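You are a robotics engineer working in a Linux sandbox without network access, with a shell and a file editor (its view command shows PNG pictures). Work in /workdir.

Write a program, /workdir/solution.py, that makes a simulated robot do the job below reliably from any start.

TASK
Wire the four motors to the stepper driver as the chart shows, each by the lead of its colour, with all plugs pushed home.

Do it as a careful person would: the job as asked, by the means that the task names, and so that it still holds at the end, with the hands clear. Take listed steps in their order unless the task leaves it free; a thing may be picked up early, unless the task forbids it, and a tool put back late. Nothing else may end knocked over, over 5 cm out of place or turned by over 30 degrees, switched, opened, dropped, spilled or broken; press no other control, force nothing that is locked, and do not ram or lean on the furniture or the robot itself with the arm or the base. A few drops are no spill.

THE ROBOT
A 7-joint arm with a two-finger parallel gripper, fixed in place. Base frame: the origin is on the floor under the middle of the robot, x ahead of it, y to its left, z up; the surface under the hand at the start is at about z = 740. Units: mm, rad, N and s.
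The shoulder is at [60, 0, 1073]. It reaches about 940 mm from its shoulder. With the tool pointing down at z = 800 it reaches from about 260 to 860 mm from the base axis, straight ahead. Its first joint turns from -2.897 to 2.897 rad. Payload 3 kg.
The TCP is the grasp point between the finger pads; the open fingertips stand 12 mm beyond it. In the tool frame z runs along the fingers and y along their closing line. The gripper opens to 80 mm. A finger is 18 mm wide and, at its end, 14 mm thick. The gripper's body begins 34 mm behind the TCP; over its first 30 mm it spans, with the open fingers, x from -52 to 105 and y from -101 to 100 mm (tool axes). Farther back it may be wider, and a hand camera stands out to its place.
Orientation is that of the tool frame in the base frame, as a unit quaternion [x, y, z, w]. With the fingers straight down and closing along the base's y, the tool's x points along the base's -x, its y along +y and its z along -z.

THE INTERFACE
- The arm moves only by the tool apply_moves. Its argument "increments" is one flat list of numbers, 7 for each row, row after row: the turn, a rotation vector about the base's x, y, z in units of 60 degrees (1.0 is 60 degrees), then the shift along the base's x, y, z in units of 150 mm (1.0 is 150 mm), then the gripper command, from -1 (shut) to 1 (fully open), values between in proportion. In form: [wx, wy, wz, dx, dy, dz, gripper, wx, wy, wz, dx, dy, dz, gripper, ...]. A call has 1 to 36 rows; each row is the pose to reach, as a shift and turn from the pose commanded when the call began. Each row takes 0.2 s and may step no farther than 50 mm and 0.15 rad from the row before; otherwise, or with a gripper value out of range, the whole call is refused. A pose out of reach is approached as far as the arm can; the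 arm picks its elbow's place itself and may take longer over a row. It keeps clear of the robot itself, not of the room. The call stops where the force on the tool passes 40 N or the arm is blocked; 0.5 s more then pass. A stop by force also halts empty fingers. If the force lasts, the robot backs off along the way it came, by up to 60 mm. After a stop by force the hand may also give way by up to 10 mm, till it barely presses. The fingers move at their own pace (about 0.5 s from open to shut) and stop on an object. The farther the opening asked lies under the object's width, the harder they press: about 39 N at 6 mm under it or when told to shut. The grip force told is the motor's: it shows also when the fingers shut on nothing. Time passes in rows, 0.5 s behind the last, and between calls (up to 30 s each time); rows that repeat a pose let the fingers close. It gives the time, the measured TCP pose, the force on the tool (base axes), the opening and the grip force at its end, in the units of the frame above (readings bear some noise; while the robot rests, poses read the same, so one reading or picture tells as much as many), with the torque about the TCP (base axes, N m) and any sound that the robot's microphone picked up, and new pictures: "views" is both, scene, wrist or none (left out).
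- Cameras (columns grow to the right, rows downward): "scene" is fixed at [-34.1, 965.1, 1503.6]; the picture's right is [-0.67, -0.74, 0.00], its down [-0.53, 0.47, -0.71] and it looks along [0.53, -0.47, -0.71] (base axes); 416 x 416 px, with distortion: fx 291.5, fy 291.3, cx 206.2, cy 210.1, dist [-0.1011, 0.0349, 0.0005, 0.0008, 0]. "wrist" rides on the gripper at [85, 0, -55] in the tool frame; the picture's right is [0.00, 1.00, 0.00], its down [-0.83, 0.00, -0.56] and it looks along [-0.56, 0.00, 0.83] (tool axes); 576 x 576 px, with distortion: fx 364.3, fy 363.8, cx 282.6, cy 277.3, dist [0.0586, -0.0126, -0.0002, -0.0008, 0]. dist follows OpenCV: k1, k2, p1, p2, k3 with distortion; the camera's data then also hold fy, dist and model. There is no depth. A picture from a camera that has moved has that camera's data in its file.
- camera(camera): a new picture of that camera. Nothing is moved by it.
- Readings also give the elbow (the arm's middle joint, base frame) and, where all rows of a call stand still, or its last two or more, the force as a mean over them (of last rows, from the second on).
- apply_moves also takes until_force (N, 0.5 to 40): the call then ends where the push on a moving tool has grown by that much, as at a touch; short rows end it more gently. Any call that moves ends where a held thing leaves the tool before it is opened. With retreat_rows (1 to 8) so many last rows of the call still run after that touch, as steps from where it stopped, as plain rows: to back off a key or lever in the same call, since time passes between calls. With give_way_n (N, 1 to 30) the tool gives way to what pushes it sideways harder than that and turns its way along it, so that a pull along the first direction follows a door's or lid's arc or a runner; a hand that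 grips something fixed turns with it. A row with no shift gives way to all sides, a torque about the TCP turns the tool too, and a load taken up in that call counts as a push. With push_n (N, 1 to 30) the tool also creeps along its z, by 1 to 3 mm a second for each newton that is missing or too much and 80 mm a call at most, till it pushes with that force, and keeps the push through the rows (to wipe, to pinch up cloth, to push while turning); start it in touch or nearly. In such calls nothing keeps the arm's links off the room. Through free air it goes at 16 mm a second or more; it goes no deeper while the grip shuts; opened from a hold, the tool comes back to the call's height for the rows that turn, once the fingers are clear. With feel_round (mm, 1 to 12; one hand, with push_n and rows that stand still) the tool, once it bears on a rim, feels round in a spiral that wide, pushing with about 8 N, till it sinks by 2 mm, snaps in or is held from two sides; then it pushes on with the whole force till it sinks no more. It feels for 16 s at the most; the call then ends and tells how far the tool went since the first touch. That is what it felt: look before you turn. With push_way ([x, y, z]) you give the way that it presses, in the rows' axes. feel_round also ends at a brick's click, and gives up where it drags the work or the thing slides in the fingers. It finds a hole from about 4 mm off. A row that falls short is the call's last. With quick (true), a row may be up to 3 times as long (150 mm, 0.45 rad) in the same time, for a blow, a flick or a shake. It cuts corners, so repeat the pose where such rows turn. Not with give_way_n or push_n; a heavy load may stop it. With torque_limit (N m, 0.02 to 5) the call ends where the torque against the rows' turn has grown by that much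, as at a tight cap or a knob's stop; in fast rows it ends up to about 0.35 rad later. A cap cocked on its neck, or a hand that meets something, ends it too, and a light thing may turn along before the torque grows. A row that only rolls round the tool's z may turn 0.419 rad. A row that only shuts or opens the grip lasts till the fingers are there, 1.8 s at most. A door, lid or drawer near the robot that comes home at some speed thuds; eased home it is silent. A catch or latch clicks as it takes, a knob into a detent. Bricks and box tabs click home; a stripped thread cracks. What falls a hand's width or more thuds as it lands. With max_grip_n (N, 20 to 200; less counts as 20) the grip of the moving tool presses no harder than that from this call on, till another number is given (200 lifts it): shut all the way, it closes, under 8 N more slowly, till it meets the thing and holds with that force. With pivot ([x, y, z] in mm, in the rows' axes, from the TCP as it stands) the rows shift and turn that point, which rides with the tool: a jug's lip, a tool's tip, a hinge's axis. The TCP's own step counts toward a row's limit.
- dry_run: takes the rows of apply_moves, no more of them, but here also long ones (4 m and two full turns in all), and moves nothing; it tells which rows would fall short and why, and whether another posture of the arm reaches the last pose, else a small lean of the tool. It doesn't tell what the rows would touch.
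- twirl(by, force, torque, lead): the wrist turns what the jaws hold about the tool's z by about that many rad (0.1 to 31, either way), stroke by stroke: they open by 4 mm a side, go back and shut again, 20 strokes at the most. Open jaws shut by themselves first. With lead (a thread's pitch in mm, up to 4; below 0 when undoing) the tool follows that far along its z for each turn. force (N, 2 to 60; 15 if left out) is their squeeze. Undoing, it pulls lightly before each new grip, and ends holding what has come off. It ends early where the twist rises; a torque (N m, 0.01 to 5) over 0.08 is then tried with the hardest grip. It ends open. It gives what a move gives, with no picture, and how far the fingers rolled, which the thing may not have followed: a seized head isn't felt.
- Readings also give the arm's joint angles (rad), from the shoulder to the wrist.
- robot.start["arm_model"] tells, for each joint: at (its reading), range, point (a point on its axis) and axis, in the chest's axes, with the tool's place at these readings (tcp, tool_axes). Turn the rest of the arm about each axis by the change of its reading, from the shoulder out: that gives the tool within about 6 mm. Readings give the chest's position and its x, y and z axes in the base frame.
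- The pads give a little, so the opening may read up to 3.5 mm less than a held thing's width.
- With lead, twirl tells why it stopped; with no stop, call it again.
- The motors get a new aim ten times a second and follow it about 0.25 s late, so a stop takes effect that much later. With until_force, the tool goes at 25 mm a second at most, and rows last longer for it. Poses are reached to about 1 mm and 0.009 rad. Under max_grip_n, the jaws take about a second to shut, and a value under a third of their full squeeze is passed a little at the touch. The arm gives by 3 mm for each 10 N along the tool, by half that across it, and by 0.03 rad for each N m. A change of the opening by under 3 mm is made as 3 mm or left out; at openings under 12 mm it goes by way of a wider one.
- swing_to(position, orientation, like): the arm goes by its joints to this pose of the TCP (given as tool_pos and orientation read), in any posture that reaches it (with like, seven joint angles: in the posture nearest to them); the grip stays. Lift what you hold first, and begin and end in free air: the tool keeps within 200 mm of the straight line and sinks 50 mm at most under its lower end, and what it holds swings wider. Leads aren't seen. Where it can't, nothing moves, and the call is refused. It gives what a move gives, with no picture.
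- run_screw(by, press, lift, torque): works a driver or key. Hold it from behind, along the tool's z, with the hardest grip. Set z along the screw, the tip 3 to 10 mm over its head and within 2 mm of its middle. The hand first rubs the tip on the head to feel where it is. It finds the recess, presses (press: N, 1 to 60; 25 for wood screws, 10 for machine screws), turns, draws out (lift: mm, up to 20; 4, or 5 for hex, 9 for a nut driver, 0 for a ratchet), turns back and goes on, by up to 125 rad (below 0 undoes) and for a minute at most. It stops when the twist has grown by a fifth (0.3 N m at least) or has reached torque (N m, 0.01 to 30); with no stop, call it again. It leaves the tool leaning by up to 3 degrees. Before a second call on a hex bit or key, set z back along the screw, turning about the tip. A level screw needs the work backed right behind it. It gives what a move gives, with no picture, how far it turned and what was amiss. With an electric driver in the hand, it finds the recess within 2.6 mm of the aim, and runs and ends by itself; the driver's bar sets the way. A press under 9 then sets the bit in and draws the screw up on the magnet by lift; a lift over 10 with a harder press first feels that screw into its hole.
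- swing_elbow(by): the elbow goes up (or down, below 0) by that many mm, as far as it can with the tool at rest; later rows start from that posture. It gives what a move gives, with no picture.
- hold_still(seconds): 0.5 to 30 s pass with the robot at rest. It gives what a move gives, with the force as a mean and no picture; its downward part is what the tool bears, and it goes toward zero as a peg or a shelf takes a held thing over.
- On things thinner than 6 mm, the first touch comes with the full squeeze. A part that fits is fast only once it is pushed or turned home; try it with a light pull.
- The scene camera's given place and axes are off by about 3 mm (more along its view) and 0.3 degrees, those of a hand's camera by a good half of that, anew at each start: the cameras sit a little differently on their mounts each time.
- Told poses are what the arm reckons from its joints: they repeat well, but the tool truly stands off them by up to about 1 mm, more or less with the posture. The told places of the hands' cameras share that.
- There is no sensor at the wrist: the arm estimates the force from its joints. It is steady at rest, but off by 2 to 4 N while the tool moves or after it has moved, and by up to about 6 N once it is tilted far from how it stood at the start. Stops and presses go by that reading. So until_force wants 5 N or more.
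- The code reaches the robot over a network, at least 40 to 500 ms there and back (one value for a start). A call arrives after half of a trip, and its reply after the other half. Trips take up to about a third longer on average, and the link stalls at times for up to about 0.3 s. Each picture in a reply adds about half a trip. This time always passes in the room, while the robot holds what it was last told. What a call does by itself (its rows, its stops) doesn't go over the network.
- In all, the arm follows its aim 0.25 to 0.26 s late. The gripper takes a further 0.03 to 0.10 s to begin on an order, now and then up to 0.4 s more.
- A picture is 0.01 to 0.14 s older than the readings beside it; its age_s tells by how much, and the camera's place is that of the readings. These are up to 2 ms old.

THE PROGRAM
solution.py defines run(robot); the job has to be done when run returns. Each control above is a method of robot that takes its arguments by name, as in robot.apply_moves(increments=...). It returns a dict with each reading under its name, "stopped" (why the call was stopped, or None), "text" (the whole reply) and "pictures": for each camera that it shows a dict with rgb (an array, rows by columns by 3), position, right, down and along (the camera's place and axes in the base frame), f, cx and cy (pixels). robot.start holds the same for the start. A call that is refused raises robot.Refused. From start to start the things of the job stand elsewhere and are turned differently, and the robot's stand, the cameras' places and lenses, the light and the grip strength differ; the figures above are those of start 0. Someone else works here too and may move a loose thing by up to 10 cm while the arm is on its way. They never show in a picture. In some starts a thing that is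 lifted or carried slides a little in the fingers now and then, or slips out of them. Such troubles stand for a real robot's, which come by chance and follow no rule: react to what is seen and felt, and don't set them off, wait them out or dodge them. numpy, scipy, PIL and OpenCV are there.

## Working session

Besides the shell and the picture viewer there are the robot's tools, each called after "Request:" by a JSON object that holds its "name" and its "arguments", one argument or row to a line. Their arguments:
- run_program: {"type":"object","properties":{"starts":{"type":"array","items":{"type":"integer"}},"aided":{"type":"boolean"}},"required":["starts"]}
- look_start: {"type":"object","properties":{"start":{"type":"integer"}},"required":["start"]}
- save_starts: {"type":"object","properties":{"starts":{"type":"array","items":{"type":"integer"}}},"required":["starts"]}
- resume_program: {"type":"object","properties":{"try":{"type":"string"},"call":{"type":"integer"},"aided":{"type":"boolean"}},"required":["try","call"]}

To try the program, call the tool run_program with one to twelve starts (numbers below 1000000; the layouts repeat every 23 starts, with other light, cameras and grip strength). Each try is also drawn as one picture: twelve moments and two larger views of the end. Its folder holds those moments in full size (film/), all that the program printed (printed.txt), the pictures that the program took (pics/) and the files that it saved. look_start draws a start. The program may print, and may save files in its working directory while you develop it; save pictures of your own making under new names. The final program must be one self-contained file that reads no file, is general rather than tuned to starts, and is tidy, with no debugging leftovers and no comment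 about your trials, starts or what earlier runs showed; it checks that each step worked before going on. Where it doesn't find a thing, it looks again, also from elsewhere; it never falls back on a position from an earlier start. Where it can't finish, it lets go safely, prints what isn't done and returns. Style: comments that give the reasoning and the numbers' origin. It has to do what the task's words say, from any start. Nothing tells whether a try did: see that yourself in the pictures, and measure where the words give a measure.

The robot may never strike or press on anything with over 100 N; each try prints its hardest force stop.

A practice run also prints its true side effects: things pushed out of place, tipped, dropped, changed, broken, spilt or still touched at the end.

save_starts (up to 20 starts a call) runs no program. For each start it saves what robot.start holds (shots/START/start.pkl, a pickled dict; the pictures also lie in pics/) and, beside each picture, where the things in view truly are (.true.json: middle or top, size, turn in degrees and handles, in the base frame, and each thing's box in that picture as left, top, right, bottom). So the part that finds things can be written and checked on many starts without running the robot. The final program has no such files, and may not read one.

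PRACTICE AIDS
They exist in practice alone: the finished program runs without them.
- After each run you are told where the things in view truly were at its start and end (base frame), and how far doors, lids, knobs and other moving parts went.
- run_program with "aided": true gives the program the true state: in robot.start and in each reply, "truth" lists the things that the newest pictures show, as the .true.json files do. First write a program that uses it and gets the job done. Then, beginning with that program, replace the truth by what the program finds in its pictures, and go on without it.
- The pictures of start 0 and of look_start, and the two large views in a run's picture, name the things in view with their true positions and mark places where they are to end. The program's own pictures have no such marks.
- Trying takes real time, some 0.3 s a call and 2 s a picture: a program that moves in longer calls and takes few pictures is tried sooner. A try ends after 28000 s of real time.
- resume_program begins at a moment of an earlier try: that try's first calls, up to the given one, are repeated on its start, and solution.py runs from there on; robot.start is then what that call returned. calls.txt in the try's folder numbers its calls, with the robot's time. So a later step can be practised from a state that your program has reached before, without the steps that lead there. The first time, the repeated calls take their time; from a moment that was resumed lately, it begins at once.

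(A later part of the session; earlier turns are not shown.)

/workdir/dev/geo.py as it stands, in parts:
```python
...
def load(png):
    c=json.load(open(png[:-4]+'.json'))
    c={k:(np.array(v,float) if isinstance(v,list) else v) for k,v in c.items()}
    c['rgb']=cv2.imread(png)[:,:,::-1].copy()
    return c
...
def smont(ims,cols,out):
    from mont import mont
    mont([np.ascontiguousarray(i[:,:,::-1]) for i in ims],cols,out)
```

Request:
{"name": "run_program", "arguments": {
  "starts": [1,3,4,7,8,10,11,12,14,17,18,20],
  "aided": true
}}

```text
start 1: the program ran to its end; ended at 38 s after 17 calls; force stops 0; side effects: none; picture: runs/008_start1/film.png
truly, at the start (base frame, mm): motor lead middle [365.0, 496.0, 743.0]; lead plug middle [443.0, 605.0, 747.0], turned -75.0 degrees; lead plug middle [461.0, 536.0, 747.0], turned -75.0 degrees; motor lead middle [494.0, 330.0, 743.0]; lead plug middle [577.0, 426.0, 747.0], turned -61.0 degrees; lead plug middle [616.0, 366.0, 747.0], turned -54.0 degrees; motor lead middle [409.0, 294.0, 744.0]; lead plug middle [526.0, 351.0, 747.0], turned -76.0 degrees; lead plug middle [530.0, 290.0, 749.0], turned -75.0 degrees; motor lead middle [251.0, 417.0, 741.0]; lead plug middle [260.0, 544.0, 747.0], turned -20.0 degrees; lead plug middle [327.0, 519.0, 747.0], turned -20.0 degrees
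truly, at the end (base frame, mm): motor lead middle [365.0, 496.0, 743.0]; lead plug middle [443.0, 605.0, 747.0], turned -75.0 degrees; lead plug middle [461.0, 536.0, 747.0], turned -75.0 degrees; motor lead middle [494.0, 330.0, 743.0]; lead plug middle [577.0, 426.0, 747.0], turned -61.0 degrees; lead plug middle [616.0, 366.0, 747.0], turned -54.0 degrees; motor lead middle [409.0, 294.0, 744.0]; lead plug middle [526.0, 351.0, 747.0], turned -76.0 degrees; lead plug middle [530.0, 290.0, 749.0], turned -75.0 degrees; motor lead middle [251.0, 417.0, 741.0]; lead plug middle [260.0, 544.0, 747.0], turned -20.0 degrees; lead plug middle [327.0, 519.0, 747.0], turned -20.0 degrees
over True None [-0.2 -0.6 -0.6] [ 0.96  0.39 -0.17  1.4   0.07  1.7   0.  ]
2.0142808994039507 [575. 530. 740.] 43.0
chart True None [0.1 0.6 0.5] [ 1.    0.15 -0.21  2.31 -0.13  0.02  0.18]
surveyL True None [-0.1  0.1  0.5] [ 1.1   0.71 -0.06  1.2   0.15  1.61  0.27]
sockL2 True None [-0.1  0.2 -0.3] [ 1.38  0.7  -0.26  1.72 -0.05  0.58  0.93]
sockL True None [ 0.2 -0.6  0.4] [ 1.17  0.59 -0.12  1.94 -0.12  0.32  0.44]
sockR True None [ 0.1 -0.3 -0.3] [ 0.42  0.55  0.13  2.02  0.02  0.27 -0.26]
sockR2 True None [0.  0.5 0.1] [ 0.19  0.64  0.28  1.84  0.    0.5  -0.8 ]
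surveyR True None [ 0.2  0.2 -0.1] [ 0.47  0.62  0.1   1.34 -0.13  1.55 -0.17]
p0a True None [-0.2 -0.4 -0.1] [ 0.52  0.92  0.1   1.18 -0.09  1.36 -0.  ]
p0b True None [-0.1  0.3 -0.1] [ 0.54  0.63  0.12  1.79 -0.11  0.73  0.1 ]
p3a True None [ 0.4 -0.4 -0.2] [ 0.59  0.93  0.12  1.17 -0.04  1.35  0.18]
p3b True None [-0.3  0.6  0.2] [ 0.66  0.66  0.11  1.72 -0.1   0.76  0.32]
p4a True None [0.3 0.  0.2] [0.74 0.87 0.16 1.29 0.05 1.25 0.58]
p4b True None [-0.5 -0.3 -0.5] [ 0.91  0.72  0.1   1.63 -0.08  0.8   0.78]
p7a True None [ 0.2 -0.2  0.1] [ 0.94  0.65  0.32  1.7  -0.22  1.14  0.13]
p7b True None [-0.2  0.6  0. ] [ 0.94  0.45  0.35  2.13 -0.26  0.6   0.25]
dict_keys(['stopped', 'text', 't', 'tool_pos', 'orientation', 'force', 'mean force', 'moment', 'grip_width', 'grip_force', 'joint angles', 'elbow', "joints allow a turn about the tool's z of", 'chest position', 'chest axes', 'truth', 'pictures'])

start 3: the program ran to its end; ended at 38 s after 17 calls; force stops 0; side effects: none; picture: runs/008_start3/film.png
truly, at the start (base frame, mm): motor lead middle [443.0, 235.0, 744.0]; lead plug middle [515.0, 341.0, 747.0], turned -51.0 degrees; lead plug middle [561.0, 285.0, 747.0], turned -50.0 degrees; motor lead middle [525.0, 236.0, 743.0]; lead plug middle [605.0, 335.0, 747.0], turned -55.0 degrees; lead plug middle [647.0, 276.0, 747.0], turned -56.0 degrees; motor lead middle [610.0, 59.0, 743.0]; lead plug middle [619.0, 187.0, 747.0], turned -20.0 degrees; lead plug middle [687.0, 162.0, 747.0], turned -20.0 degrees; motor lead middle [338.0, 467.0, 743.0]; lead plug middle [357.0, 594.0, 747.0], turned -25.0 degrees; lead plug middle [423.0, 563.0, 747.0], turned -25.0 degrees
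truly, at the end (base frame, mm): motor lead middle [443.0, 235.0, 744.0]; lead plug middle [515.0, 341.0, 747.0], turned -51.0 degrees; lead plug middle [561.0, 285.0, 747.0], turned -50.0 degrees; motor lead middle [525.0, 236.0, 743.0]; lead plug middle [605.0, 335.0, 747.0], turned -55.0 degrees; lead plug middle [647.0, 276.0, 747.0], turned -56.0 degrees; motor lead middle [610.0, 59.0, 743.0]; lead plug middle [619.0, 187.0, 747.0], turned -20.0 degrees; lead plug middle [687.0, 162.0, 747.0], turned -20.0 degrees; motor lead middle [338.0, 467.0, 743.0]; lead plug middle [357.0, 594.0, 747.0], turned -25.0 degrees; lead plug middle [423.0, 563.0, 747.0], turned -25.0 degrees
over True None [-0.  -0.2 -0.3] [ 0.79  0.23 -0.16  1.63 -0.02  1.63 -0.16]
2.028352900193288 [610. 425. 740.] 45.0
chart True None [-0.  -0.   0.6] [ 0.81  0.04 -0.09  2.4   0.77  0.06 -0.81]
surveyL True None [-0.5 -0.4  0.5] [ 0.97  0.42 -0.03  1.66  0.07  1.44  0.13]
sockL2 True None [ 0.6  0.9 -0.7] [ 1.24  0.5  -0.23  2.09 -0.12  0.38  0.82]
sockL True None [ 0.2 -0.1  0.3] [ 0.94  0.42 -0.03  2.24 -0.16  0.17  0.28]
sockR True None [-0.  -0.4 -0.1] [ 0.09  0.55  0.28  2.04  0.    0.29 -0.48]
sockR2 True None [-0.4  0.  -0.2] [-0.08  0.68  0.4   1.82 -0.08  0.56 -0.95]
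surveyR True None [0.7 0.2 0.1] [ 0.24  0.6   0.19  1.39 -0.24  1.52 -0.31]
p0a True None [-0.4  0.1 -0.1] [ 0.19  0.74  0.19  1.52 -0.41  1.13 -0.65]
p0b True None [-0.1  0.3  0.1] [-0.02  0.52  0.31  2.01 -0.26  0.64 -0.77]
p3a True None [-0.4 -0.1  0.1] [ 0.33  0.63  0.24  1.72 -0.21  1.12 -0.03]
p3b True None [ 0.6 -0.2 -0.1] [ 0.3   0.42  0.28  2.18 -0.2   0.57  0.04]
p4a True None [-0.4  0.1  0.1] [ 0.39  0.83  0.23  1.36 -0.18  1.29  0.04]
p4b True None [-0.1  0.1 -0.2] [ 0.38  0.57  0.25  1.91 -0.21  0.69  0.15]
p7a True None [-0.1 -0.5  0.4] [ 0.87  0.94  0.38  1.19 -0.31  1.37  0.12]
p7b True None [0.5 0.1 0.2] [ 0.8   0.67  0.41  1.78 -0.36  0.76  0.26]
dict_keys(['stopped', 'text', 't', 'tool_pos', 'orientation', 'force', 'mean force', 'moment', 'grip_width', 'grip_force', 'joint angles', 'elbow', "joints allow a turn about the tool's z of", 'chest position', 'chest axes', 'truth', 'pictures'])

start 4: the program ran to its end; ended at 41 s after 17 calls; force stops 0; side effects: none; picture: runs/008_start4/film.png
truly, at the start (base frame, mm): motor lead middle [349.0, 304.0, 743.0]; lead plug middle [361.0, 432.0, 747.0], turned -22.0 degrees; lead plug middle [428.0, 405.0, 747.0], turned -22.0 degrees; motor lead middle [481.0, 179.0, 743.0]; lead plug middle [475.0, 306.0, 747.0], turned -14.0 degrees; lead plug middle [545.0, 289.0, 747.0], turned -14.0 degrees; motor lead middle [548.0, 92.0, 743.0]; lead plug middle [634.0, 186.0, 747.0], turned -59.0 degrees; lead plug middle [671.0, 124.0, 747.0], turned -59.0 degrees; motor lead middle [313.0, 459.0, 743.0]; lead plug middle [372.0, 570.0, 747.0], turned -42.0 degrees; lead plug middle [426.0, 522.0, 747.0], turned -42.0 degrees
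truly, at the end (base frame, mm): motor lead middle [349.0, 304.0, 743.0]; lead plug middle [361.0, 432.0, 747.0], turned -22.0 degrees; lead plug middle [428.0, 405.0, 747.0], turned -22.0 degrees; motor lead middle [481.0, 179.0, 743.0]; lead plug middle [475.0, 306.0, 747.0], turned -14.0 degrees; lead plug middle [545.0, 289.0, 747.0], turned -14.0 degrees; motor lead middle [548.0, 92.0, 743.0]; lead plug middle [634.0, 186.0, 747.0], turned -59.0 degrees; lead plug middle [671.0, 124.0, 747.0], turned -59.0 degrees; motor lead middle [313.0, 459.0, 743.0]; lead plug middle [372.0, 570.0, 747.0], turned -42.0 degrees; lead plug middle [426.0, 522.0, 747.0], turned -42.0 degrees
over True None [-0.4 -0.3  0.3] [ 0.68  0.09  0.03  1.81 -0.01  1.59 -0.02]
2.0088016379338045 [540. 430. 740.] 45.0
chart True None [-0.   0.4 -0.8] [ 0.9  -0.09 -0.1   2.61  0.44 -0.03 -0.43]
surveyL True None [ 0.5 -0.6  0.9] [0.78 0.33 0.28 1.82 0.02 1.37 0.28]
sockL2 True None [-0.1  0.6 -0.2] [ 1.1   0.42 -0.    2.18 -0.43  0.4   1.15]
sockL True None [-0.   0.3 -0.1] [ 0.91  0.36  0.06  2.33 -0.55  0.15  0.7 ]
sockR True None [-0.  -0.3 -0.6] [-0.1   0.45  0.47  2.27 -0.28  0.19 -0.21]
sockR2 True None [-0.1 -0.5  0.4] [-0.32  0.6   0.64  2.08 -0.33  0.44 -0.73]
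surveyR True None [0.1 0.3 0.2] [-0.03  0.44  0.53  1.71 -0.32  1.44 -0.18]
p0a True None [ 0.4  0.1 -0.7] [-0.07  0.79  0.4   1.48 -0.39  1.25 -0.09]
p0b True None [-0.1  0.2  0.8] [-0.19  0.55  0.46  2.02 -0.38  0.66 -0.03]
p3a True None [-0.5  0.  -0.2] [ 0.13  0.52  0.61  2.03 -0.55  1.03 -0.22]
p3b True None [ 0.4 -0.1  0.6] [-0.11  0.33  0.74  2.44 -0.48  0.5  -0.29]
p4a True None [-0.2 -0.6 -0.5] [ 0.3   0.64  0.64  1.86 -0.49  1.12  0.01]
p4b True None [-0.1 -0.1  0.1] [ 0.18  0.43  0.7   2.29 -0.52  0.57  0.09]
p7a True None [-0.1  0.6 -0.3] [ 0.64  0.94  0.59  1.3  -0.4   1.34  0.41]
p7b True None [ 0.2 -0.2 -0.1] [ 0.61  0.72  0.59  1.79 -0.53  0.8   0.63]
dict_keys(['stopped', 'text', 't', 'tool_pos', 'orientation', 'force', 'mean force', 'moment', 'grip_width', 'grip_force', 'joint angles', 'elbow', "joints allow a turn about the tool's z of", 'chest position', 'chest axes', 'truth', 'pictures'])

start 7: the program ran to its end; ended at 44 s after 17 calls; force stops 0; side effects: none; picture: runs/008_start7/film.png
truly, at the start (base frame, mm): motor lead middle [354.0, 429.0, 743.0]; lead plug middle [446.0, 519.0, 747.0], turned -62.0 degrees; lead plug middle [480.0, 455.0, 747.0], turned -62.0 degrees; motor lead middle [557.0, 281.0, 743.0]; lead plug middle [556.0, 408.0, 747.0], turned -16.0 degrees; lead plug middle [625.0, 388.0, 747.0], turned -16.0 degrees; motor lead middle [694.0, 172.0, 743.0]; lead plug middle [721.0, 297.0, 747.0], turned -29.0 degrees; lead plug middle [784.0, 262.0, 747.0], turned -29.0 degrees; motor lead middle [202.0, 486.0, 742.0]; lead plug middle [288.0, 580.0, 747.0], turned -59.0 degrees; lead plug middle [326.0, 519.0, 747.0], turned -59.0 degrees
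truly, at the end (base frame, mm): motor lead middle [354.0, 429.0, 743.0]; lead plug middle [446.0, 519.0, 747.0], turned -62.0 degrees; motor lead middle [557.0, 281.0, 743.0]; motor lead middle [694.0, 172.0, 743.0]; lead plug middle [721.0, 297.0, 747.0], turned -29.0 degrees; lead plug middle [784.0, 262.0, 747.0], turned -29.0 degrees; motor lead middle [202.0, 486.0, 742.0]; lead plug middle [288.0, 580.0, 747.0], turned -59.0 degrees; lead plug middle [326.0, 519.0, 747.0], turned -59.0 degrees
over True None [ 0.1 -0.3  0.3] [ 0.74  0.44  0.05  1.32 -0.04  1.73 -0.04]
2.1516950504902077 [580. 530. 740.] 46.0
chart True None [-0.1  0.5  0.1] [ 0.73  0.15  0.06  2.3  -0.02  0.03  0.  ]
surveyL True None [-0.3 -0.3 -0.2] [0.98 0.67 0.11 1.26 0.04 1.58 0.26]
sockL2 True None [0.1 0.2 0. ] [ 1.24  0.66 -0.12  1.77 -0.2   0.55  0.97]
sockL True None [0.1 0.  0.3] [ 1.01  0.57  0.03  1.97 -0.27  0.3   0.48]
sockR True None [-0.1  0.2 -0.6] [ 0.28  0.59  0.25  1.96 -0.12  0.31 -0.22]
sockR2 True None [ 0.1 -0.8  0.6] [ 0.06  0.72  0.42  1.76 -0.16  0.56 -0.75]
surveyR True None [0.2 0.7 0. ] [ 0.38  0.7   0.24  1.22 -0.23  1.61 -0.18]
p0a True None [-59.4  11.   48.3] [ 0.42  1.26  0.16  0.45 -0.3   1.74 -0.48]
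p0b True None [0.5 0.1 0.7] [ 0.25  0.86  0.18  1.38 -0.18  0.92 -0.59]
p3a True None [-0.9  0.8 -0.2] [ 0.6   0.78  0.2   1.44 -0.32  1.22 -0.37]
p3b True None [ 1.1 -0.7  0.4] [ 0.45  0.53  0.29  1.98 -0.23  0.66 -0.4 ]
p4a True None [-0.6  0.1 -0.3] [ 0.64  0.74  0.19  1.52 -0.04  1.19  0.32]
p4b True None [0.2 0.1 0.1] [ 0.74  0.56  0.16  1.92 -0.13  0.68  0.5 ]
p7a True None [-0.4  0.1 -0. ] [ 0.89  0.73  0.29  1.56 -0.03  1.13  0.61]
p7b True None [ 0.4 -0.6  0.4] [ 1.05  0.6   0.22  1.85 -0.19  0.71  0.84]
dict_keys(['stopped', 'text', 't', 'tool_pos', 'orientation', 'force', 'mean force', 'moment', 'grip_width', 'grip_force', 'joint angles', 'elbow', "joints allow a turn about the tool's z of", 'chest position', 'chest axes', 'truth', 'pictures'])

start 8: the program ran to its end; ended at 41 s after 17 calls; force stops 0; side effects: none; picture: runs/008_start8/film.png
truly, at the start (base frame, mm): motor lead middle [290.0, 485.0, 743.0]; lead plug middle [398.0, 548.0, 747.0], turned -82.0 degrees; lead plug middle [422.0, 473.0, 747.0], turned -78.0 degrees; motor lead middle [537.0, 273.0, 743.0]; lead plug middle [527.0, 400.0, 747.0], turned -12.0 degrees; lead plug middle [597.0, 386.0, 747.0], turned -12.0 degrees; motor lead middle [594.0, 220.0, 745.0]; lead plug middle [700.0, 292.0, 747.0], turned -72.0 degrees; lead plug middle [721.0, 224.0, 747.0], turned -72.0 degrees; motor lead middle [204.0, 505.0, 744.0]; lead plug middle [303.0, 586.0, 747.0], turned -70.0 degrees; lead plug middle [333.0, 516.0, 747.0], turned -68.0 degrees
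truly, at the end (base frame, mm): motor lead middle [290.0, 485.0, 743.0]; lead plug middle [398.0, 548.0, 747.0], turned -82.0 degrees; lead plug middle [422.0, 473.0, 747.0], turned -78.0 degrees; motor lead middle [537.0, 273.0, 743.0]; lead plug middle [527.0, 400.0, 747.0], turned -12.0 degrees; lead plug middle [597.0, 386.0, 747.0], turned -12.0 degrees; motor lead middle [594.0, 220.0, 745.0]; lead plug middle [700.0, 292.0, 747.0], turned -72.0 degrees; lead plug middle [721.0, 224.0, 747.0], turned -72.0 degrees; motor lead middle [204.0, 505.0, 744.0]; lead plug middle [303.0, 586.0, 747.0], turned -70.0 degrees; lead plug middle [333.0, 516.0, 747.0], turned -68.0 degrees
over True None [ 0.2 -0.3  0.4] [ 0.58  0.23  0.25  1.63 -0.05  1.64  0.03]
2.2047170157998037 [535. 500. 740.] 44.0
chart True None [-0.4  0.4 -0.6] [ 0.53  0.03  0.22  2.46 -0.45 -0.01  0.43]
surveyL True None [ 0.3 -0.   0.2] [ 0.81  0.55  0.36  1.51 -0.05  1.48  0.4 ]
sockL2 True None [0.2 0.1 0.3] [ 1.09  0.57  0.08  1.92 -0.46  0.53  1.22]
sockL True None [-0.5  0.  -0.4] [ 0.91  0.49  0.16  2.1  -0.56  0.29  0.78]
sockR True None [ 0.3 -0.5  0.4] [ 0.1   0.49  0.39  2.18 -0.35  0.22 -0.02]
sockR2 True None [-0.   0.1  0.1] [-0.17  0.63  0.61  2.01 -0.36  0.46 -0.59]
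surveyR True None [-0.3  0.3 -0.4] [ 0.12  0.51  0.5   1.59 -0.3   1.49 -0.07]
p0a True None [ 0.3 -0.4  0.1] [ 0.18  1.13  0.31  0.84 -0.27  1.52  0.1 ]
p0b True None [-0.3 -0.   0.2] [ 0.07  0.76  0.38  1.62 -0.36  0.83  0.29]
p3a True None [-0.1  0.2 -0.4] [ 0.35  0.77  0.54  1.58 -0.56  1.22 -0.26]
p3b True None [0.3 0.1 0.1] [ 0.1   0.56  0.66  2.08 -0.55  0.67 -0.23]
p4a True None [ 0.2 -0.1 -0.2] [ 0.39  0.7   0.53  1.72 -0.17  1.06  0.74]
p4b True None [-0.3  0.2  0.5] [ 0.56  0.58  0.44  1.94 -0.37  0.7   1.01]
p7a True None [-0.1 -0.4  0.2] [ 0.64  0.8   0.56  1.57 -0.21  1.1   0.87]
p7b True None [-0.  -0.2  0. ] [ 0.8   0.71  0.48  1.75 -0.44  0.79  1.15]
dict_keys(['stopped', 'text', 't', 'tool_pos', 'orientation', 'force', 'mean force', 'moment', 'grip_width', 'grip_force', 'joint angles', 'elbow', "joints allow a turn about the tool's z of", 'chest position', 'chest axes', 'truth', 'pictures'])

start 10: the program ran to its end; ended at 37 s after 17 calls; force stops 0; side effects: none; picture: runs/008_start10/film.png
truly, at the start (base frame, mm): motor lead middle [247.0, 420.0, 743.0]; lead plug middle [329.0, 518.0, 747.0], turned -56.0 degrees; lead plug middle [369.0, 458.0, 747.0], turned -56.0 degrees; motor lead middle [358.0, 367.0, 743.0]; lead plug middle [437.0, 467.0, 747.0], turned -55.0 degrees; lead plug middle [479.0, 408.0, 747.0], turned -54.0 degrees; motor lead middle [314.0, 230.0, 742.0]; lead plug middle [371.0, 344.0, 747.0], turned -43.0 degrees; lead plug middle [425.0, 294.0, 747.0], turned -43.0 degrees; motor lead middle [107.0, 564.0, 743.0]; lead plug middle [208.0, 643.0, 747.0], turned -68.0 degrees; lead plug middle [235.0, 576.0, 747.0], turned -68.0 degrees
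truly, at the end (base frame, mm): motor lead middle [247.0, 420.0, 743.0]; lead plug middle [329.0, 518.0, 747.0], turned -56.0 degrees; lead plug middle [369.0, 458.0, 747.0], turned -56.0 degrees; motor lead middle [358.0, 367.0, 743.0]; lead plug middle [437.0, 467.0, 747.0], turned -55.0 degrees; lead plug middle [479.0, 408.0, 747.0], turned -54.0 degrees; motor lead middle [314.0, 230.0, 742.0]; lead plug middle [371.0, 344.0, 747.0], turned -43.0 degrees; lead plug middle [425.0, 294.0, 747.0], turned -43.0 degrees; motor lead middle [107.0, 564.0, 743.0]; lead plug middle [208.0, 643.0, 747.0], turned -68.0 degrees; lead plug middle [235.0, 576.0, 747.0], turned -68.0 degrees
over True None [ 0.3 -0.4  0.1] [ 1.22  0.12 -0.23  1.78  0.1   1.59  0.18]
2.006135944181527 [435. 535. 740.] 44.0
chart True None [0.  0.1 0. ] [ 0.98 -0.06 -0.08  2.49 -1.    0.1   1.09]
surveyL True None [-0.3  0.8 -0.2] [1.24 0.49 0.02 1.55 0.16 1.44 0.44]
sockL2 True None [ 0.  -0.4  0.4] [ 1.55  0.58 -0.22  1.91 -0.18  0.54  1.21]
sockL True None [-0.2  0.4 -0.5] [ 1.4   0.47 -0.14  2.13 -0.3   0.28  0.79]
sockR True None [-0.1 -0.7  0.4] [ 0.49  0.33  0.17  2.42 -0.14  0.09  0.  ]
sockR2 True None [0.2 0.1 0.2] [ 0.1   0.42  0.46  2.3  -0.09  0.28 -0.63]
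surveyR True None [ 0.5  0.9 -0.1] [ 0.32  0.29  0.37  1.88 -0.13  1.38 -0.02]
p0a True None [-0.1 -0.7 -0.2] [ 0.34  0.37  0.36  2.17 -0.21  0.94  0.02]
p0b True None [-0.5 -0.1  0.6] [ 0.34  0.2   0.4   2.55 -0.19  0.42  0.09]
p3a True None [ 0.6 -0.2 -1.1] [ 0.56  0.72  0.36  1.61 -0.16  1.17  0.35]
p3b True None [-0.5  0.3  0. ] [ 0.64  0.53  0.34  2.   -0.27  0.66  0.54]
p4a True None [-0.  -0.1  0.6] [ 0.57  0.58  0.4   1.86 -0.13  1.04  0.42]
p4b True None [ 0.1  0.2 -0.2] [ 0.69  0.44  0.36  2.17 -0.27  0.58  0.66]
p7a True None [-0.1 -0.4 -0.2] [ 0.92  0.82  0.43  1.48 -0.08  1.1   0.92]
p7b True None [0.1 0.3 0.4] [ 1.12  0.75  0.32  1.61 -0.29  0.83  1.17]
dict_keys(['stopped', 'text', 't', 'tool_pos', 'orientation', 'force', 'mean force', 'moment', 'grip_width', 'grip_force', 'joint angles', 'elbow', "joints allow a turn about the tool's z of", 'chest position', 'chest axes', 'truth', 'pictures'])

start 11: the program ran to its end; ended at 39 s after 17 calls; force stops 0; side effects: none; picture: runs/008_start11/film.png
truly, at the start (base frame, mm): motor lead middle [293.0, 299.0, 743.0]; lead plug middle [372.0, 401.0, 747.0], turned -57.0 degrees; lead plug middle [435.0, 293.0, 747.0], turned -80.0 degrees; motor lead middle [412.0, 288.0, 744.0]; lead plug middle [431.0, 407.0, 747.0], turned -34.0 degrees; lead plug middle [521.0, 376.0, 747.0], turned -38.0 degrees; motor lead middle [436.0, 130.0, 743.0]; lead plug middle [470.0, 253.0, 747.0], turned -32.0 degrees; lead plug middle [531.0, 215.0, 747.0], turned -32.0 degrees; motor lead middle [68.0, 470.0, 742.0]; lead plug middle [163.0, 555.0, 747.0], turned -65.0 degrees; lead plug middle [194.0, 490.0, 747.0], turned -64.0 degrees; dice pack middle [757.0, 148.0, 749.0], turned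 -41.0 degrees
truly, at the end (base frame, mm): motor lead middle [293.0, 299.0, 743.0]; lead plug middle [435.0, 293.0, 747.0], turned -80.0 degrees; motor lead middle [412.0, 288.0, 744.0]; motor lead middle [436.0, 130.0, 743.0]; lead plug middle [470.0, 253.0, 747.0], turned -32.0 degrees; lead plug middle [531.0, 215.0, 747.0], turned -32.0 degrees; motor lead middle [68.0, 470.0, 742.0]; lead plug middle [163.0, 555.0, 747.0], turned -65.0 degrees; lead plug middle [194.0, 490.0, 747.0], turned -64.0 degrees
over True None [ 0.1  0.1 -0.3] [0.56 0.13 0.34 1.78 0.02 1.59 0.18]
1.9677924208151998 [475. 495. 740.] 45.0
chart True None [ 0.5 -0.3  0.5] [ 0.3  -0.11  0.53  2.61 -0.34 -0.03  0.42]
surveyL True None [-0.2  0.3 -0.1] [ 0.69  0.47  0.58  1.69 -0.08  1.4   0.49]
sockL2 True None [-0.2  0.1  0.5] [ 1.02  0.52  0.24  2.01 -0.61  0.55  1.4 ]
sockL True None [-0.1 -0.6 -1. ] [ 0.87  0.44  0.26  2.2  -0.76  0.29  1.02]
sockR True None [-0.4 -0.1  0.3] [ 0.03  0.4   0.46  2.35 -0.52  0.14  0.16]
sockR2 True None [0.3 0.7 0.4] [-0.3   0.57  0.74  2.2  -0.49  0.39 -0.47]
surveyR True None [ 0.5 -0.2  0.1] [-0.07  0.39  0.72  1.82 -0.31  1.42 -0.02]
p0a True None [-0.8  0.3  0.4] [-0.12  0.55  0.66  2.   -0.55  1.06 -0.14]
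p0b True None [ 0.5 -0.4 -0.6] [-0.3   0.35  0.74  2.42 -0.5   0.51 -0.16]
p3a True None [-0.4  0.1  0.1] [-0.1   0.45  0.7   2.18 -0.2   0.91  0.57]
p3b True None [ 0.1  0.  -0.2] [ 0.07  0.33  0.63  2.41 -0.42  0.5   0.88]
p4a True None [-0.4 -0.  -0.1] [ 0.22  0.69  0.71  1.82 -0.5   1.16  0.18]
p4b True None [0.9 0.4 0.4] [ 0.12  0.5   0.76  2.24 -0.6   0.62  0.35]
p7a True None [-0.8 -0.4 -0.4] [ 0.55  0.69  0.8   1.92 -0.3   0.95  1.05]
p7b True None [0.7 0.5 0.4] [ 0.8   0.6   0.65  2.02 -0.56  0.7   1.37]
dict_keys(['stopped', 'text', 't', 'tool_pos', 'orientation', 'force', 'mean force', 'moment', 'grip_width', 'grip_force', 'joint angles', 'elbow', "joints allow a turn about the tool's z of", 'chest position', 'chest axes', 'truth', 'pictures'])

start 12: the program ran to its end; ended at 40 s after 17 calls; force stops 0; side effects: none; picture: runs/008_start12/film.png
truly, at the start (base frame, mm): motor lead middle [303.0, 493.0, 744.0]; lead plug middle [367.0, 603.0, 747.0], turned -48.0 degrees; lead plug middle [415.0, 550.0, 747.0], turned -48.0 degrees; motor lead middle [364.0, 406.0, 743.0]; lead plug middle [457.0, 494.0, 747.0], turned -63.0 degrees; lead plug middle [490.0, 429.0, 747.0], turned -63.0 degrees; motor lead middle [413.0, 319.0, 743.0]; lead plug middle [521.0, 386.0, 747.0], turned -75.0 degrees; lead plug middle [540.0, 316.0, 747.0], turned -75.0 degrees; motor lead middle [184.0, 483.0, 741.0]; lead plug middle [252.0, 591.0, 747.0], turned -48.0 degrees; lead plug middle [300.0, 537.0, 747.0], turned -48.0 degrees
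truly, at the end (base frame, mm): motor lead middle [303.0, 493.0, 744.0]; lead plug middle [367.0, 603.0, 747.0], turned -48.0 degrees; lead plug middle [415.0, 550.0, 747.0], turned -48.0 degrees; motor lead middle [364.0, 406.0, 743.0]; lead plug middle [457.0, 494.0, 747.0], turned -63.0 degrees; lead plug middle [490.0, 429.0, 747.0], turned -63.0 degrees; motor lead middle [413.0, 319.0, 743.0]; lead plug middle [521.0, 386.0, 747.0], turned -75.0 degrees; lead plug middle [540.0, 316.0, 747.0], turned -75.0 degrees; motor lead middle [184.0, 483.0, 741.0]; lead plug middle [252.0, 591.0, 747.0], turned -48.0 degrees; lead plug middle [300.0, 537.0, 747.0], turned -48.0 degrees
over True None [ 0.2 -0.4 -0.2] [ 1.03  0.49 -0.08  1.25  0.11  1.75  0.2 ]
1.7792202410025473 [505. 605. 740.] 45.0
chart True None [-0.1  0.9  0.6] [ 1.17  0.18 -0.26  2.23 -0.51  0.1   0.64]
surveyL True None [-0.  -0.8  0. ] [1.15 0.86 0.06 0.94 0.11 1.69 0.41]
sockL2 True None [ 0.   0.4 -0.2] [ 1.43  0.8  -0.18  1.52 -0.12  0.7   1.06]
sockL True None [ 0.1 -0.3 -0.4] [ 1.28  0.66 -0.08  1.79 -0.22  0.41  0.62]
sockR True None [-0.1  0.1 -0.1] [ 0.6   0.53  0.1   2.05 -0.06  0.25 -0.05]
sockR2 True None [0.  0.  0.1] [ 0.3   0.62  0.33  1.91 -0.08  0.45 -0.62]
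surveyR True None [ 0.1 -0.3  0.1] [ 0.55  0.6   0.18  1.38 -0.13  1.55 -0.05]
p0a True None [0.2 0.1 0.1] [0.46 0.61 0.1  1.74 0.03 1.1  0.27]
p0b True None [-0.7  0.6  0.4] [ 0.57  0.45  0.09  2.11 -0.06  0.58  0.44]
p3a True None [ 0.4 -0.6 -0.6] [ 0.69  0.78  0.2   1.44 -0.03  1.22  0.4 ]
p3b True None [-0.4  0.5  0. ] [ 0.81  0.6   0.17  1.84 -0.14  0.7   0.58]
p4a True None [ 0.4 -0.2 -0.3] [ 0.8   0.88  0.24  1.28 -0.11  1.3   0.3 ]
p4b True None [0.4 0.3 0.7] [ 0.86  0.64  0.22  1.77 -0.2   0.75  0.46]
p7a True None [-0.8 -0.9  0.3] [ 0.94  0.74  0.32  1.55 -0.08  1.15  0.52]
p7b True None [ 0.4  0.  -0.6] [ 1.07  0.6   0.27  1.87 -0.23  0.71  0.74]
dict_keys(['stopped', 'text', 't', 'tool_pos', 'orientation', 'force', 'mean force', 'moment', 'grip_width', 'grip_force', 'joint angles', 'elbow', "joints allow a turn about the tool's z of", 'chest position', 'chest axes', 'truth', 'pictures'])

start 14: the program ran to its end; ended at 38 s after 17 calls; force stops 0; side effects: none; picture: runs/008_start14/film.png
truly, at the start (base frame, mm): motor lead middle [268.0, 445.0, 743.0]; lead plug middle [375.0, 514.0, 747.0], turned -74.0 degrees; lead plug middle [395.0, 445.0, 747.0], turned -74.0 degrees; motor lead middle [443.0, 331.0, 743.0]; lead plug middle [536.0, 418.0, 747.0], turned -63.0 degrees; lead plug middle [569.0, 354.0, 747.0], turned -63.0 degrees; motor lead middle [590.0, 220.0, 743.0]; lead plug middle [670.0, 320.0, 747.0], turned -55.0 degrees; lead plug middle [711.0, 261.0, 747.0], turned -55.0 degrees; motor lead middle [205.0, 593.0, 743.0]; lead plug middle [302.0, 675.0, 747.0], turned -66.0 degrees; lead plug middle [332.0, 610.0, 747.0], turned -66.0 degrees
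truly, at the end (base frame, mm): motor lead middle [268.0, 445.0, 743.0]; lead plug middle [395.0, 445.0, 747.0], turned -74.0 degrees; motor lead middle [443.0, 331.0, 743.0]; lead plug middle [536.0, 418.0, 747.0], turned -63.0 degrees; lead plug middle [569.0, 354.0, 747.0], turned -63.0 degrees; motor lead middle [590.0, 220.0, 743.0]; lead plug middle [670.0, 320.0, 747.0], turned -55.0 degrees; lead plug middle [711.0, 261.0, 747.0], turned -55.0 degrees; motor lead middle [205.0, 593.0, 743.0]; lead plug middle [302.0, 675.0, 747.0], turned -66.0 degrees; lead plug middle [332.0, 610.0, 747.0], turned -66.0 degrees
over True None [-0.  -0.4 -0.2] [ 0.99  0.24 -0.15  1.61  0.04  1.64  0.02]
1.9885924120361986 [500. 540. 740.] 46.0
chart True None [0.2 0.1 0.1] [ 1.    0.04 -0.17  2.42 -0.56  0.01  0.59]
surveyL True None [-0.1  0.2  0.1] [1.15 0.57 0.02 1.43 0.12 1.5  0.34]
sockL2 True None [0.  0.1 0. ] [ 1.44  0.62 -0.2   1.86 -0.16  0.53  1.06]
sockL True None [-0.1  0.   0.5] [ 1.25  0.51 -0.09  2.06 -0.26  0.29  0.61]
sockR True None [ 0.   0.1 -0.5] [ 0.4   0.46  0.2   2.2  -0.08  0.19 -0.15]
sockR2 True None [ 0.2 -0.1  0. ] [ 0.12  0.55  0.4   2.04 -0.07  0.41 -0.74]
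surveyR True None [ 0.3  0.  -0.1] [ 0.4   0.46  0.24  1.61 -0.17  1.46 -0.12]
p0a True None [-0.1 -0.  -0.1] [ 0.35  1.12  0.13  0.82 -0.18  1.52 -0.15]
p0b True None [-0.1 -0.5  0.7] [ 0.28  0.7   0.18  1.67 -0.17  0.79 -0.07]
p3a True None [-0.2  0.5 -0.6] [ 0.52  0.8   0.22  1.41 -0.09  1.25  0.28]
p3b True None [0.1 0.2 0.7] [ 0.59  0.59  0.21  1.88 -0.18  0.69  0.44]
p4a True None [-0.3 -0.5 -0.1] [0.59 0.55 0.28 1.88 0.02 1.   0.56]
p4b True None [ 0.3  0.4 -0.4] [ 0.78  0.45  0.22  2.12 -0.17  0.59  0.84]
p7a True None [-0.2 -0.5 -0.2] [ 0.97  1.08  0.33  0.96 -0.07  1.37  0.77]
p7b True None [-0.4  0.1  0.3] [ 1.11  0.9   0.24  1.31 -0.23  0.96  0.97]
dict_keys(['stopped', 'text', 't', 'tool_pos', 'orientation', 'force', 'mean force', 'moment', 'grip_width', 'grip_force', 'joint angles', 'elbow', "joints allow a turn about the tool's z of", 'chest position', 'chest axes', 'truth', 'pictures'])

start 17: the program ran to its end; ended at 44 s after 17 calls; force stops 0; side effects: none; picture: runs/008_start17/film.png
truly, at the start (base frame, mm): motor lead middle [476.0, 377.0, 743.0]; lead plug middle [563.0, 470.0, 747.0], turned -59.0 degrees; lead plug middle [600.0, 408.0, 747.0], turned -59.0 degrees; motor lead middle [572.0, 208.0, 743.0]; lead plug middle [565.0, 335.0, 747.0], turned -13.0 degrees; lead plug middle [635.0, 318.0, 747.0], turned -13.0 degrees; motor lead middle [690.0, 158.0, 743.0]; lead plug middle [693.0, 286.0, 747.0], turned -18.0 degrees; lead plug middle [762.0, 264.0, 747.0], turned -18.0 degrees; motor lead middle [343.0, 500.0, 743.0]; lead plug middle [417.0, 604.0, 747.0], turned -52.0 degrees; lead plug middle [461.0, 547.0, 747.0], turned -52.0 degrees
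truly, at the end (base frame, mm): motor lead middle [476.0, 377.0, 743.0]; lead plug middle [563.0, 470.0, 747.0], turned -59.0 degrees; lead plug middle [600.0, 408.0, 747.0], turned -59.0 degrees; motor lead middle [572.0, 208.0, 743.0]; lead plug middle [565.0, 335.0, 747.0], turned -13.0 degrees; lead plug middle [635.0, 318.0, 747.0], turned -13.0 degrees; motor lead middle [690.0, 158.0, 743.0]; lead plug middle [693.0, 286.0, 747.0], turned -18.0 degrees; lead plug middle [762.0, 264.0, 747.0], turned -18.0 degrees; motor lead middle [343.0, 500.0, 743.0]; lead plug middle [417.0, 604.0, 747.0], turned -52.0 degrees; lead plug middle [461.0, 547.0, 747.0], turned -52.0 degrees
over True None [-0.3 -0.4 -0.2] [ 0.38  0.45  0.4   1.34 -0.18  1.74 -0.  ]
1.8827016055583945 [640. 460. 740.] 41.00000000000001
chart True None [0.1 0.4 0. ] [ 0.27  0.16  0.38  2.31 -0.1   0.03  0.  ]
surveyL True None [0.5 0.  0.1] [ 0.65  0.67  0.4   1.32 -0.13  1.56  0.33]
sockL2 True None [-0.5  0.5  0.1] [ 0.88  0.64  0.14  1.81 -0.46  0.56  1.1 ]
sockL True None [-0.3 -0.8 -0.2] [ 0.67  0.57  0.24  1.99 -0.55  0.33  0.63]
sockR True None [ 0.8  0.2 -0.1] [-0.02  0.65  0.42  1.92 -0.36  0.34 -0.11]
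sockR2 True None [-0.1  0.2  0.2] [-0.22  0.81  0.61  1.71 -0.41  0.62 -0.65]
surveyR True None [-0.5 -0.1  0.2] [ 0.12  0.75  0.44  1.19 -0.37  1.65 -0.16]
p0a True None [-7.9 -4.6  8.4] [ 0.36  1.34  0.36  0.44 -0.56  1.64 -0.7 ]
p0b True None [-0.   0.6  0.6] [ 0.    0.84  0.48  1.51 -0.46  0.91 -0.62]
p3a True None [-0.5 -0.4  0.3] [ 0.27  0.7   0.47  1.67 -0.54  1.15 -0.36]
p3b True None [ 0.8  0.2 -0.1] [ 0.03  0.51  0.59  2.13 -0.47  0.64 -0.39]
p4a True None [-0.4  0.2 -0.3] [ 0.41  1.01  0.39  1.08 -0.29  1.42  0.22]
p4b True None [0.  0.1 0.1] [ 0.37  0.71  0.4   1.7  -0.37  0.79  0.4 ]
p7a True None [-0.6  0.2 -0.5] [ 0.78  1.13  0.44  0.88 -0.28  1.49  0.44]
p7b True None [ 0.2 -0.5  0.5] [ 0.73  0.84  0.46  1.51 -0.44  0.9   0.67]
dict_keys(['stopped', 'text', 't', 'tool_pos', 'orientation', 'force', 'mean force', 'moment', 'grip_width', 'grip_force', 'joint angles', 'elbow', "joints allow a turn about the tool's z of", 'chest position', 'chest axes', 'truth', 'pictures'])

start 18: the program ran to its end; ended at 44 s after 17 calls; force stops 0; side effects: none; picture: runs/008_start18/film.png
truly, at the start (base frame, mm): motor lead middle [258.0, 508.0, 743.0]; lead plug middle [355.0, 592.0, 747.0], turned -66.0 degrees; lead plug middle [385.0, 526.0, 747.0], turned -66.0 degrees; motor lead middle [504.0, 275.0, 744.0]; lead plug middle [530.0, 412.0, 747.0], turned -22.0 degrees; lead plug middle [589.0, 355.0, 747.0], turned -21.0 degrees; motor lead middle [446.0, 228.0, 744.0]; lead plug middle [539.0, 318.0, 747.0], turned -61.0 degrees; lead plug middle [567.0, 256.0, 747.0], turned -59.0 degrees; motor lead middle [204.0, 494.0, 745.0]; lead plug middle [196.0, 623.0, 747.0], turned -12.0 degrees; lead plug middle [267.0,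 605.0, 747.0], turned -14.0 degrees
truly, at the end (base frame, mm): motor lead middle [258.0, 508.0, 743.0]; lead plug middle [355.0, 592.0, 747.0], turned -66.0 degrees; lead plug middle [385.0, 526.0, 747.0], turned -66.0 degrees; motor lead middle [504.0, 275.0, 744.0]; lead plug middle [530.0, 412.0, 747.0], turned -22.0 degrees; lead plug middle [589.0, 355.0, 747.0], turned -21.0 degrees; motor lead middle [446.0, 228.0, 744.0]; lead plug middle [539.0, 318.0, 747.0], turned -61.0 degrees; lead plug middle [567.0, 256.0, 747.0], turned -59.0 degrees; motor lead middle [204.0, 494.0, 745.0]; lead plug middle [196.0, 623.0, 747.0], turned -12.0 degrees; lead plug middle [267.0, 605.0, 747.0], turned -14.0 degrees
over True None [-0.  -0.1 -0.2] [ 0.76  0.22  0.12  1.65 -0.01  1.63  0.04]
2.0812614881075344 [500. 535. 740.] 40.99999999999999
chart True None [-0.   0.3  0.2] [ 0.72  0.04  0.1   2.39 -0.87  0.1   0.95]
surveyL True None [-0.4  0.2  0. ] [ 0.9   0.64  0.35  1.37 -0.02  1.51  0.52]
sockL2 True None [ 0.6 -0.   0.2] [ 1.19  0.65  0.06  1.76 -0.41  0.63  1.29]
sockL True None [-0.6 -0.7  0.1] [ 1.04  0.54  0.11  2.   -0.55  0.35  0.91]
sockR True None [0.4 0.4 0. ] [ 0.27  0.43  0.3   2.26 -0.38  0.17  0.17]
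sockR2 True None [0.5 0.1 0.2] [-0.08  0.55  0.58  2.13 -0.35  0.38 -0.44]
surveyR True None [-0.3  0.5 -0.5] [ 0.16  0.44  0.52  1.7  -0.23  1.45  0.03]
p0a True None [ 0.3 -0.8  0.2] [ 0.12  0.64  0.4   1.74 -0.28  1.15  0.11]
p0b True None [-0.4  0.3  0.3] [ 0.1   0.43  0.43  2.19 -0.33  0.57  0.23]
p3a True None [ 0.3 -0.1 -0.4] [ 0.41  0.8   0.47  1.49 -0.48  1.25 -0.16]
p3b True None [-0.1 -0.5 -0.3] [ 0.21  0.57  0.58  2.03 -0.48  0.68 -0.09]
p4a True None [-0.6  0.4  0.6] [ 0.54  0.78  0.51  1.57 -0.2   1.16  0.65]
p4b True None [ 0.3  0.4 -0.3] [ 0.68  0.63  0.43  1.87 -0.39  0.72  0.92]
p7a True None [ 0.3 -0.1 -0.1] [ 0.93  0.92  0.6   1.36 -0.46  1.34  0.24]
p7b True None [ 0.1 -0.1  0.3] [ 0.81  0.69  0.66  1.89 -0.59  0.77  0.44]
dict_keys(['stopped', 'text', 't', 'tool_pos', 'orientation', 'force', 'mean force', 'moment', 'grip_width', 'grip_force', 'joint angles', 'elbow', "joints allow a turn about the tool's z of", 'chest position', 'chest axes', 'truth', 'pictures'])

start 20: the program ran to its end; ended at 46 s after 17 calls; force stops 0; side effects: none; picture: runs/008_start20/film.png
truly, at the start (base frame, mm): motor lead middle [435.0, 467.0, 744.0]; lead plug middle [415.0, 594.0, 747.0], turned -6.0 degrees; lead plug middle [481.0, 584.0, 747.0], turned -5.0 degrees; motor lead middle [476.0, 381.0, 744.0]; lead plug middle [567.0, 469.0, 747.0], turned -62.0 degrees; lead plug middle [602.0, 405.0, 747.0], turned -61.0 degrees; motor lead middle [521.0, 174.0, 743.0]; lead plug middle [548.0, 299.0, 747.0], turned -29.0 degrees; lead plug middle [611.0, 264.0, 747.0], turned -29.0 degrees; motor lead middle [274.0, 549.0, 743.0]; lead plug middle [304.0, 673.0, 747.0], turned -30.0 degrees; lead plug middle [366.0, 637.0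, 747.0], turned -30.0 degrees
truly, at the end (base frame, mm): motor lead middle [435.0, 467.0, 744.0]; lead plug middle [481.0, 584.0, 747.0], turned -5.0 degrees; motor lead middle [476.0, 381.0, 744.0]; lead plug middle [567.0, 469.0, 747.0], turned -62.0 degrees; lead plug middle [602.0, 405.0, 747.0], turned -61.0 degrees; motor lead middle [521.0, 174.0, 743.0]; lead plug middle [548.0, 299.0, 747.0], turned -29.0 degrees; lead plug middle [611.0, 264.0, 747.0], turned -29.0 degrees; motor lead middle [274.0, 549.0, 743.0]; lead plug middle [304.0, 673.0, 747.0], turned -30.0 degrees; lead plug middle [366.0, 637.0, 747.0], turned -30.0 degrees
over True None [ 0.2 -0.  -0.2] [0.81 0.45 0.06 1.31 0.   1.74 0.09]
2.1476931755359354 [540. 565. 740.] 45.0
chart True None [-0.1 -0.  -0.2] [ 0.88  0.15 -0.05  2.29 -0.4   0.05  0.44]
surveyL True None [-0.2 -0.1  0.9] [1.03 0.75 0.16 1.14 0.03 1.62 0.37]
sockL2 True None [-0.3  0.3 -1.1] [ 1.29  0.72 -0.09  1.66 -0.24  0.62  1.08]
sockL True None [ 0.3 -0.5  1.2] [ 1.1   0.6   0.02  1.89 -0.33  0.36  0.61]
sockR True None [ 0.3  0.6 -1.1] [ 0.37  0.56  0.23  2.03 -0.18  0.27 -0.07]
sockR2 True None [-0.2  0.   0.7] [ 0.11  0.66  0.44  1.87 -0.2   0.48 -0.64]
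surveyR True None [ 0.1 -0.4 -0.7] [ 0.39  0.63  0.29  1.36 -0.22  1.56 -0.08]
p0a True None [0.1 0.4 0.6] [ 0.3   0.7   0.26  1.61 -0.36  1.16 -0.34]
p0b True None [-0.1 -0.6 -0.4] [ 0.15  0.47  0.34  2.11 -0.27  0.6  -0.39]
p3a True None [-0.3  0.3  0.1] [ 0.58  1.05  0.26  0.97 -0.14  1.45  0.3 ]
p3b True None [0.5 0.1 0.7] [ 0.6   0.74  0.25  1.6  -0.22  0.83  0.45]
p4a True None [-0.6  0.2 -0.7] [ 0.89  1.23  0.31  0.65 -0.42  1.58 -0.38]
p4b True None [0.5 0.1 0.1] [ 0.63  0.77  0.43  1.62 -0.4   0.84 -0.26]
p7a True None [ 2.2 -4.6 -0.1] [ 1.12  1.35  0.34  0.42 -0.27  1.7   0.19]
p7b True None [0.1 0.1 0.2] [ 1.09  0.81  0.25  1.49 -0.23  0.87  0.37]
dict_keys(['stopped', 'text', 't', 'tool_pos', 'orientation', 'force', 'mean force', 'moment', 'grip_width', 'grip_force', 'joint angles', 'elbow', "joints allow a turn about the tool's z of", 'chest position', 'chest axes', 'truth', 'pictures'])
```

```bash
cd /workdir; cat > dev/data.py <<'E'
import pickle,glob
S=[1,3,4,7,8,10,11,12,14,17,18,20]
def D(i): return pickle.load(open(f'/workdir/runs/008_start{i}/data.pkl','rb'))
E
python3 -c "
import sys; sys.path.insert(0,'dev')
from data import *; import geo,cv2
ims=[]
for i,ns in [(4,['chart','surveyL','sockL','sockR2']),(7,['chart','surveyR','sockL2','p3a']),(12,['chart','surveyL','sockR','p7b'])]:
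    d=D(i); ims+=[cv2.resize(d[n]['rgb'],None,fx=.7,fy=.7,interpolation=cv2.INTER_AREA) for n in ns]
geo.smont(ims,4,'dev/a.png')
"
```

```text
(no output)
```

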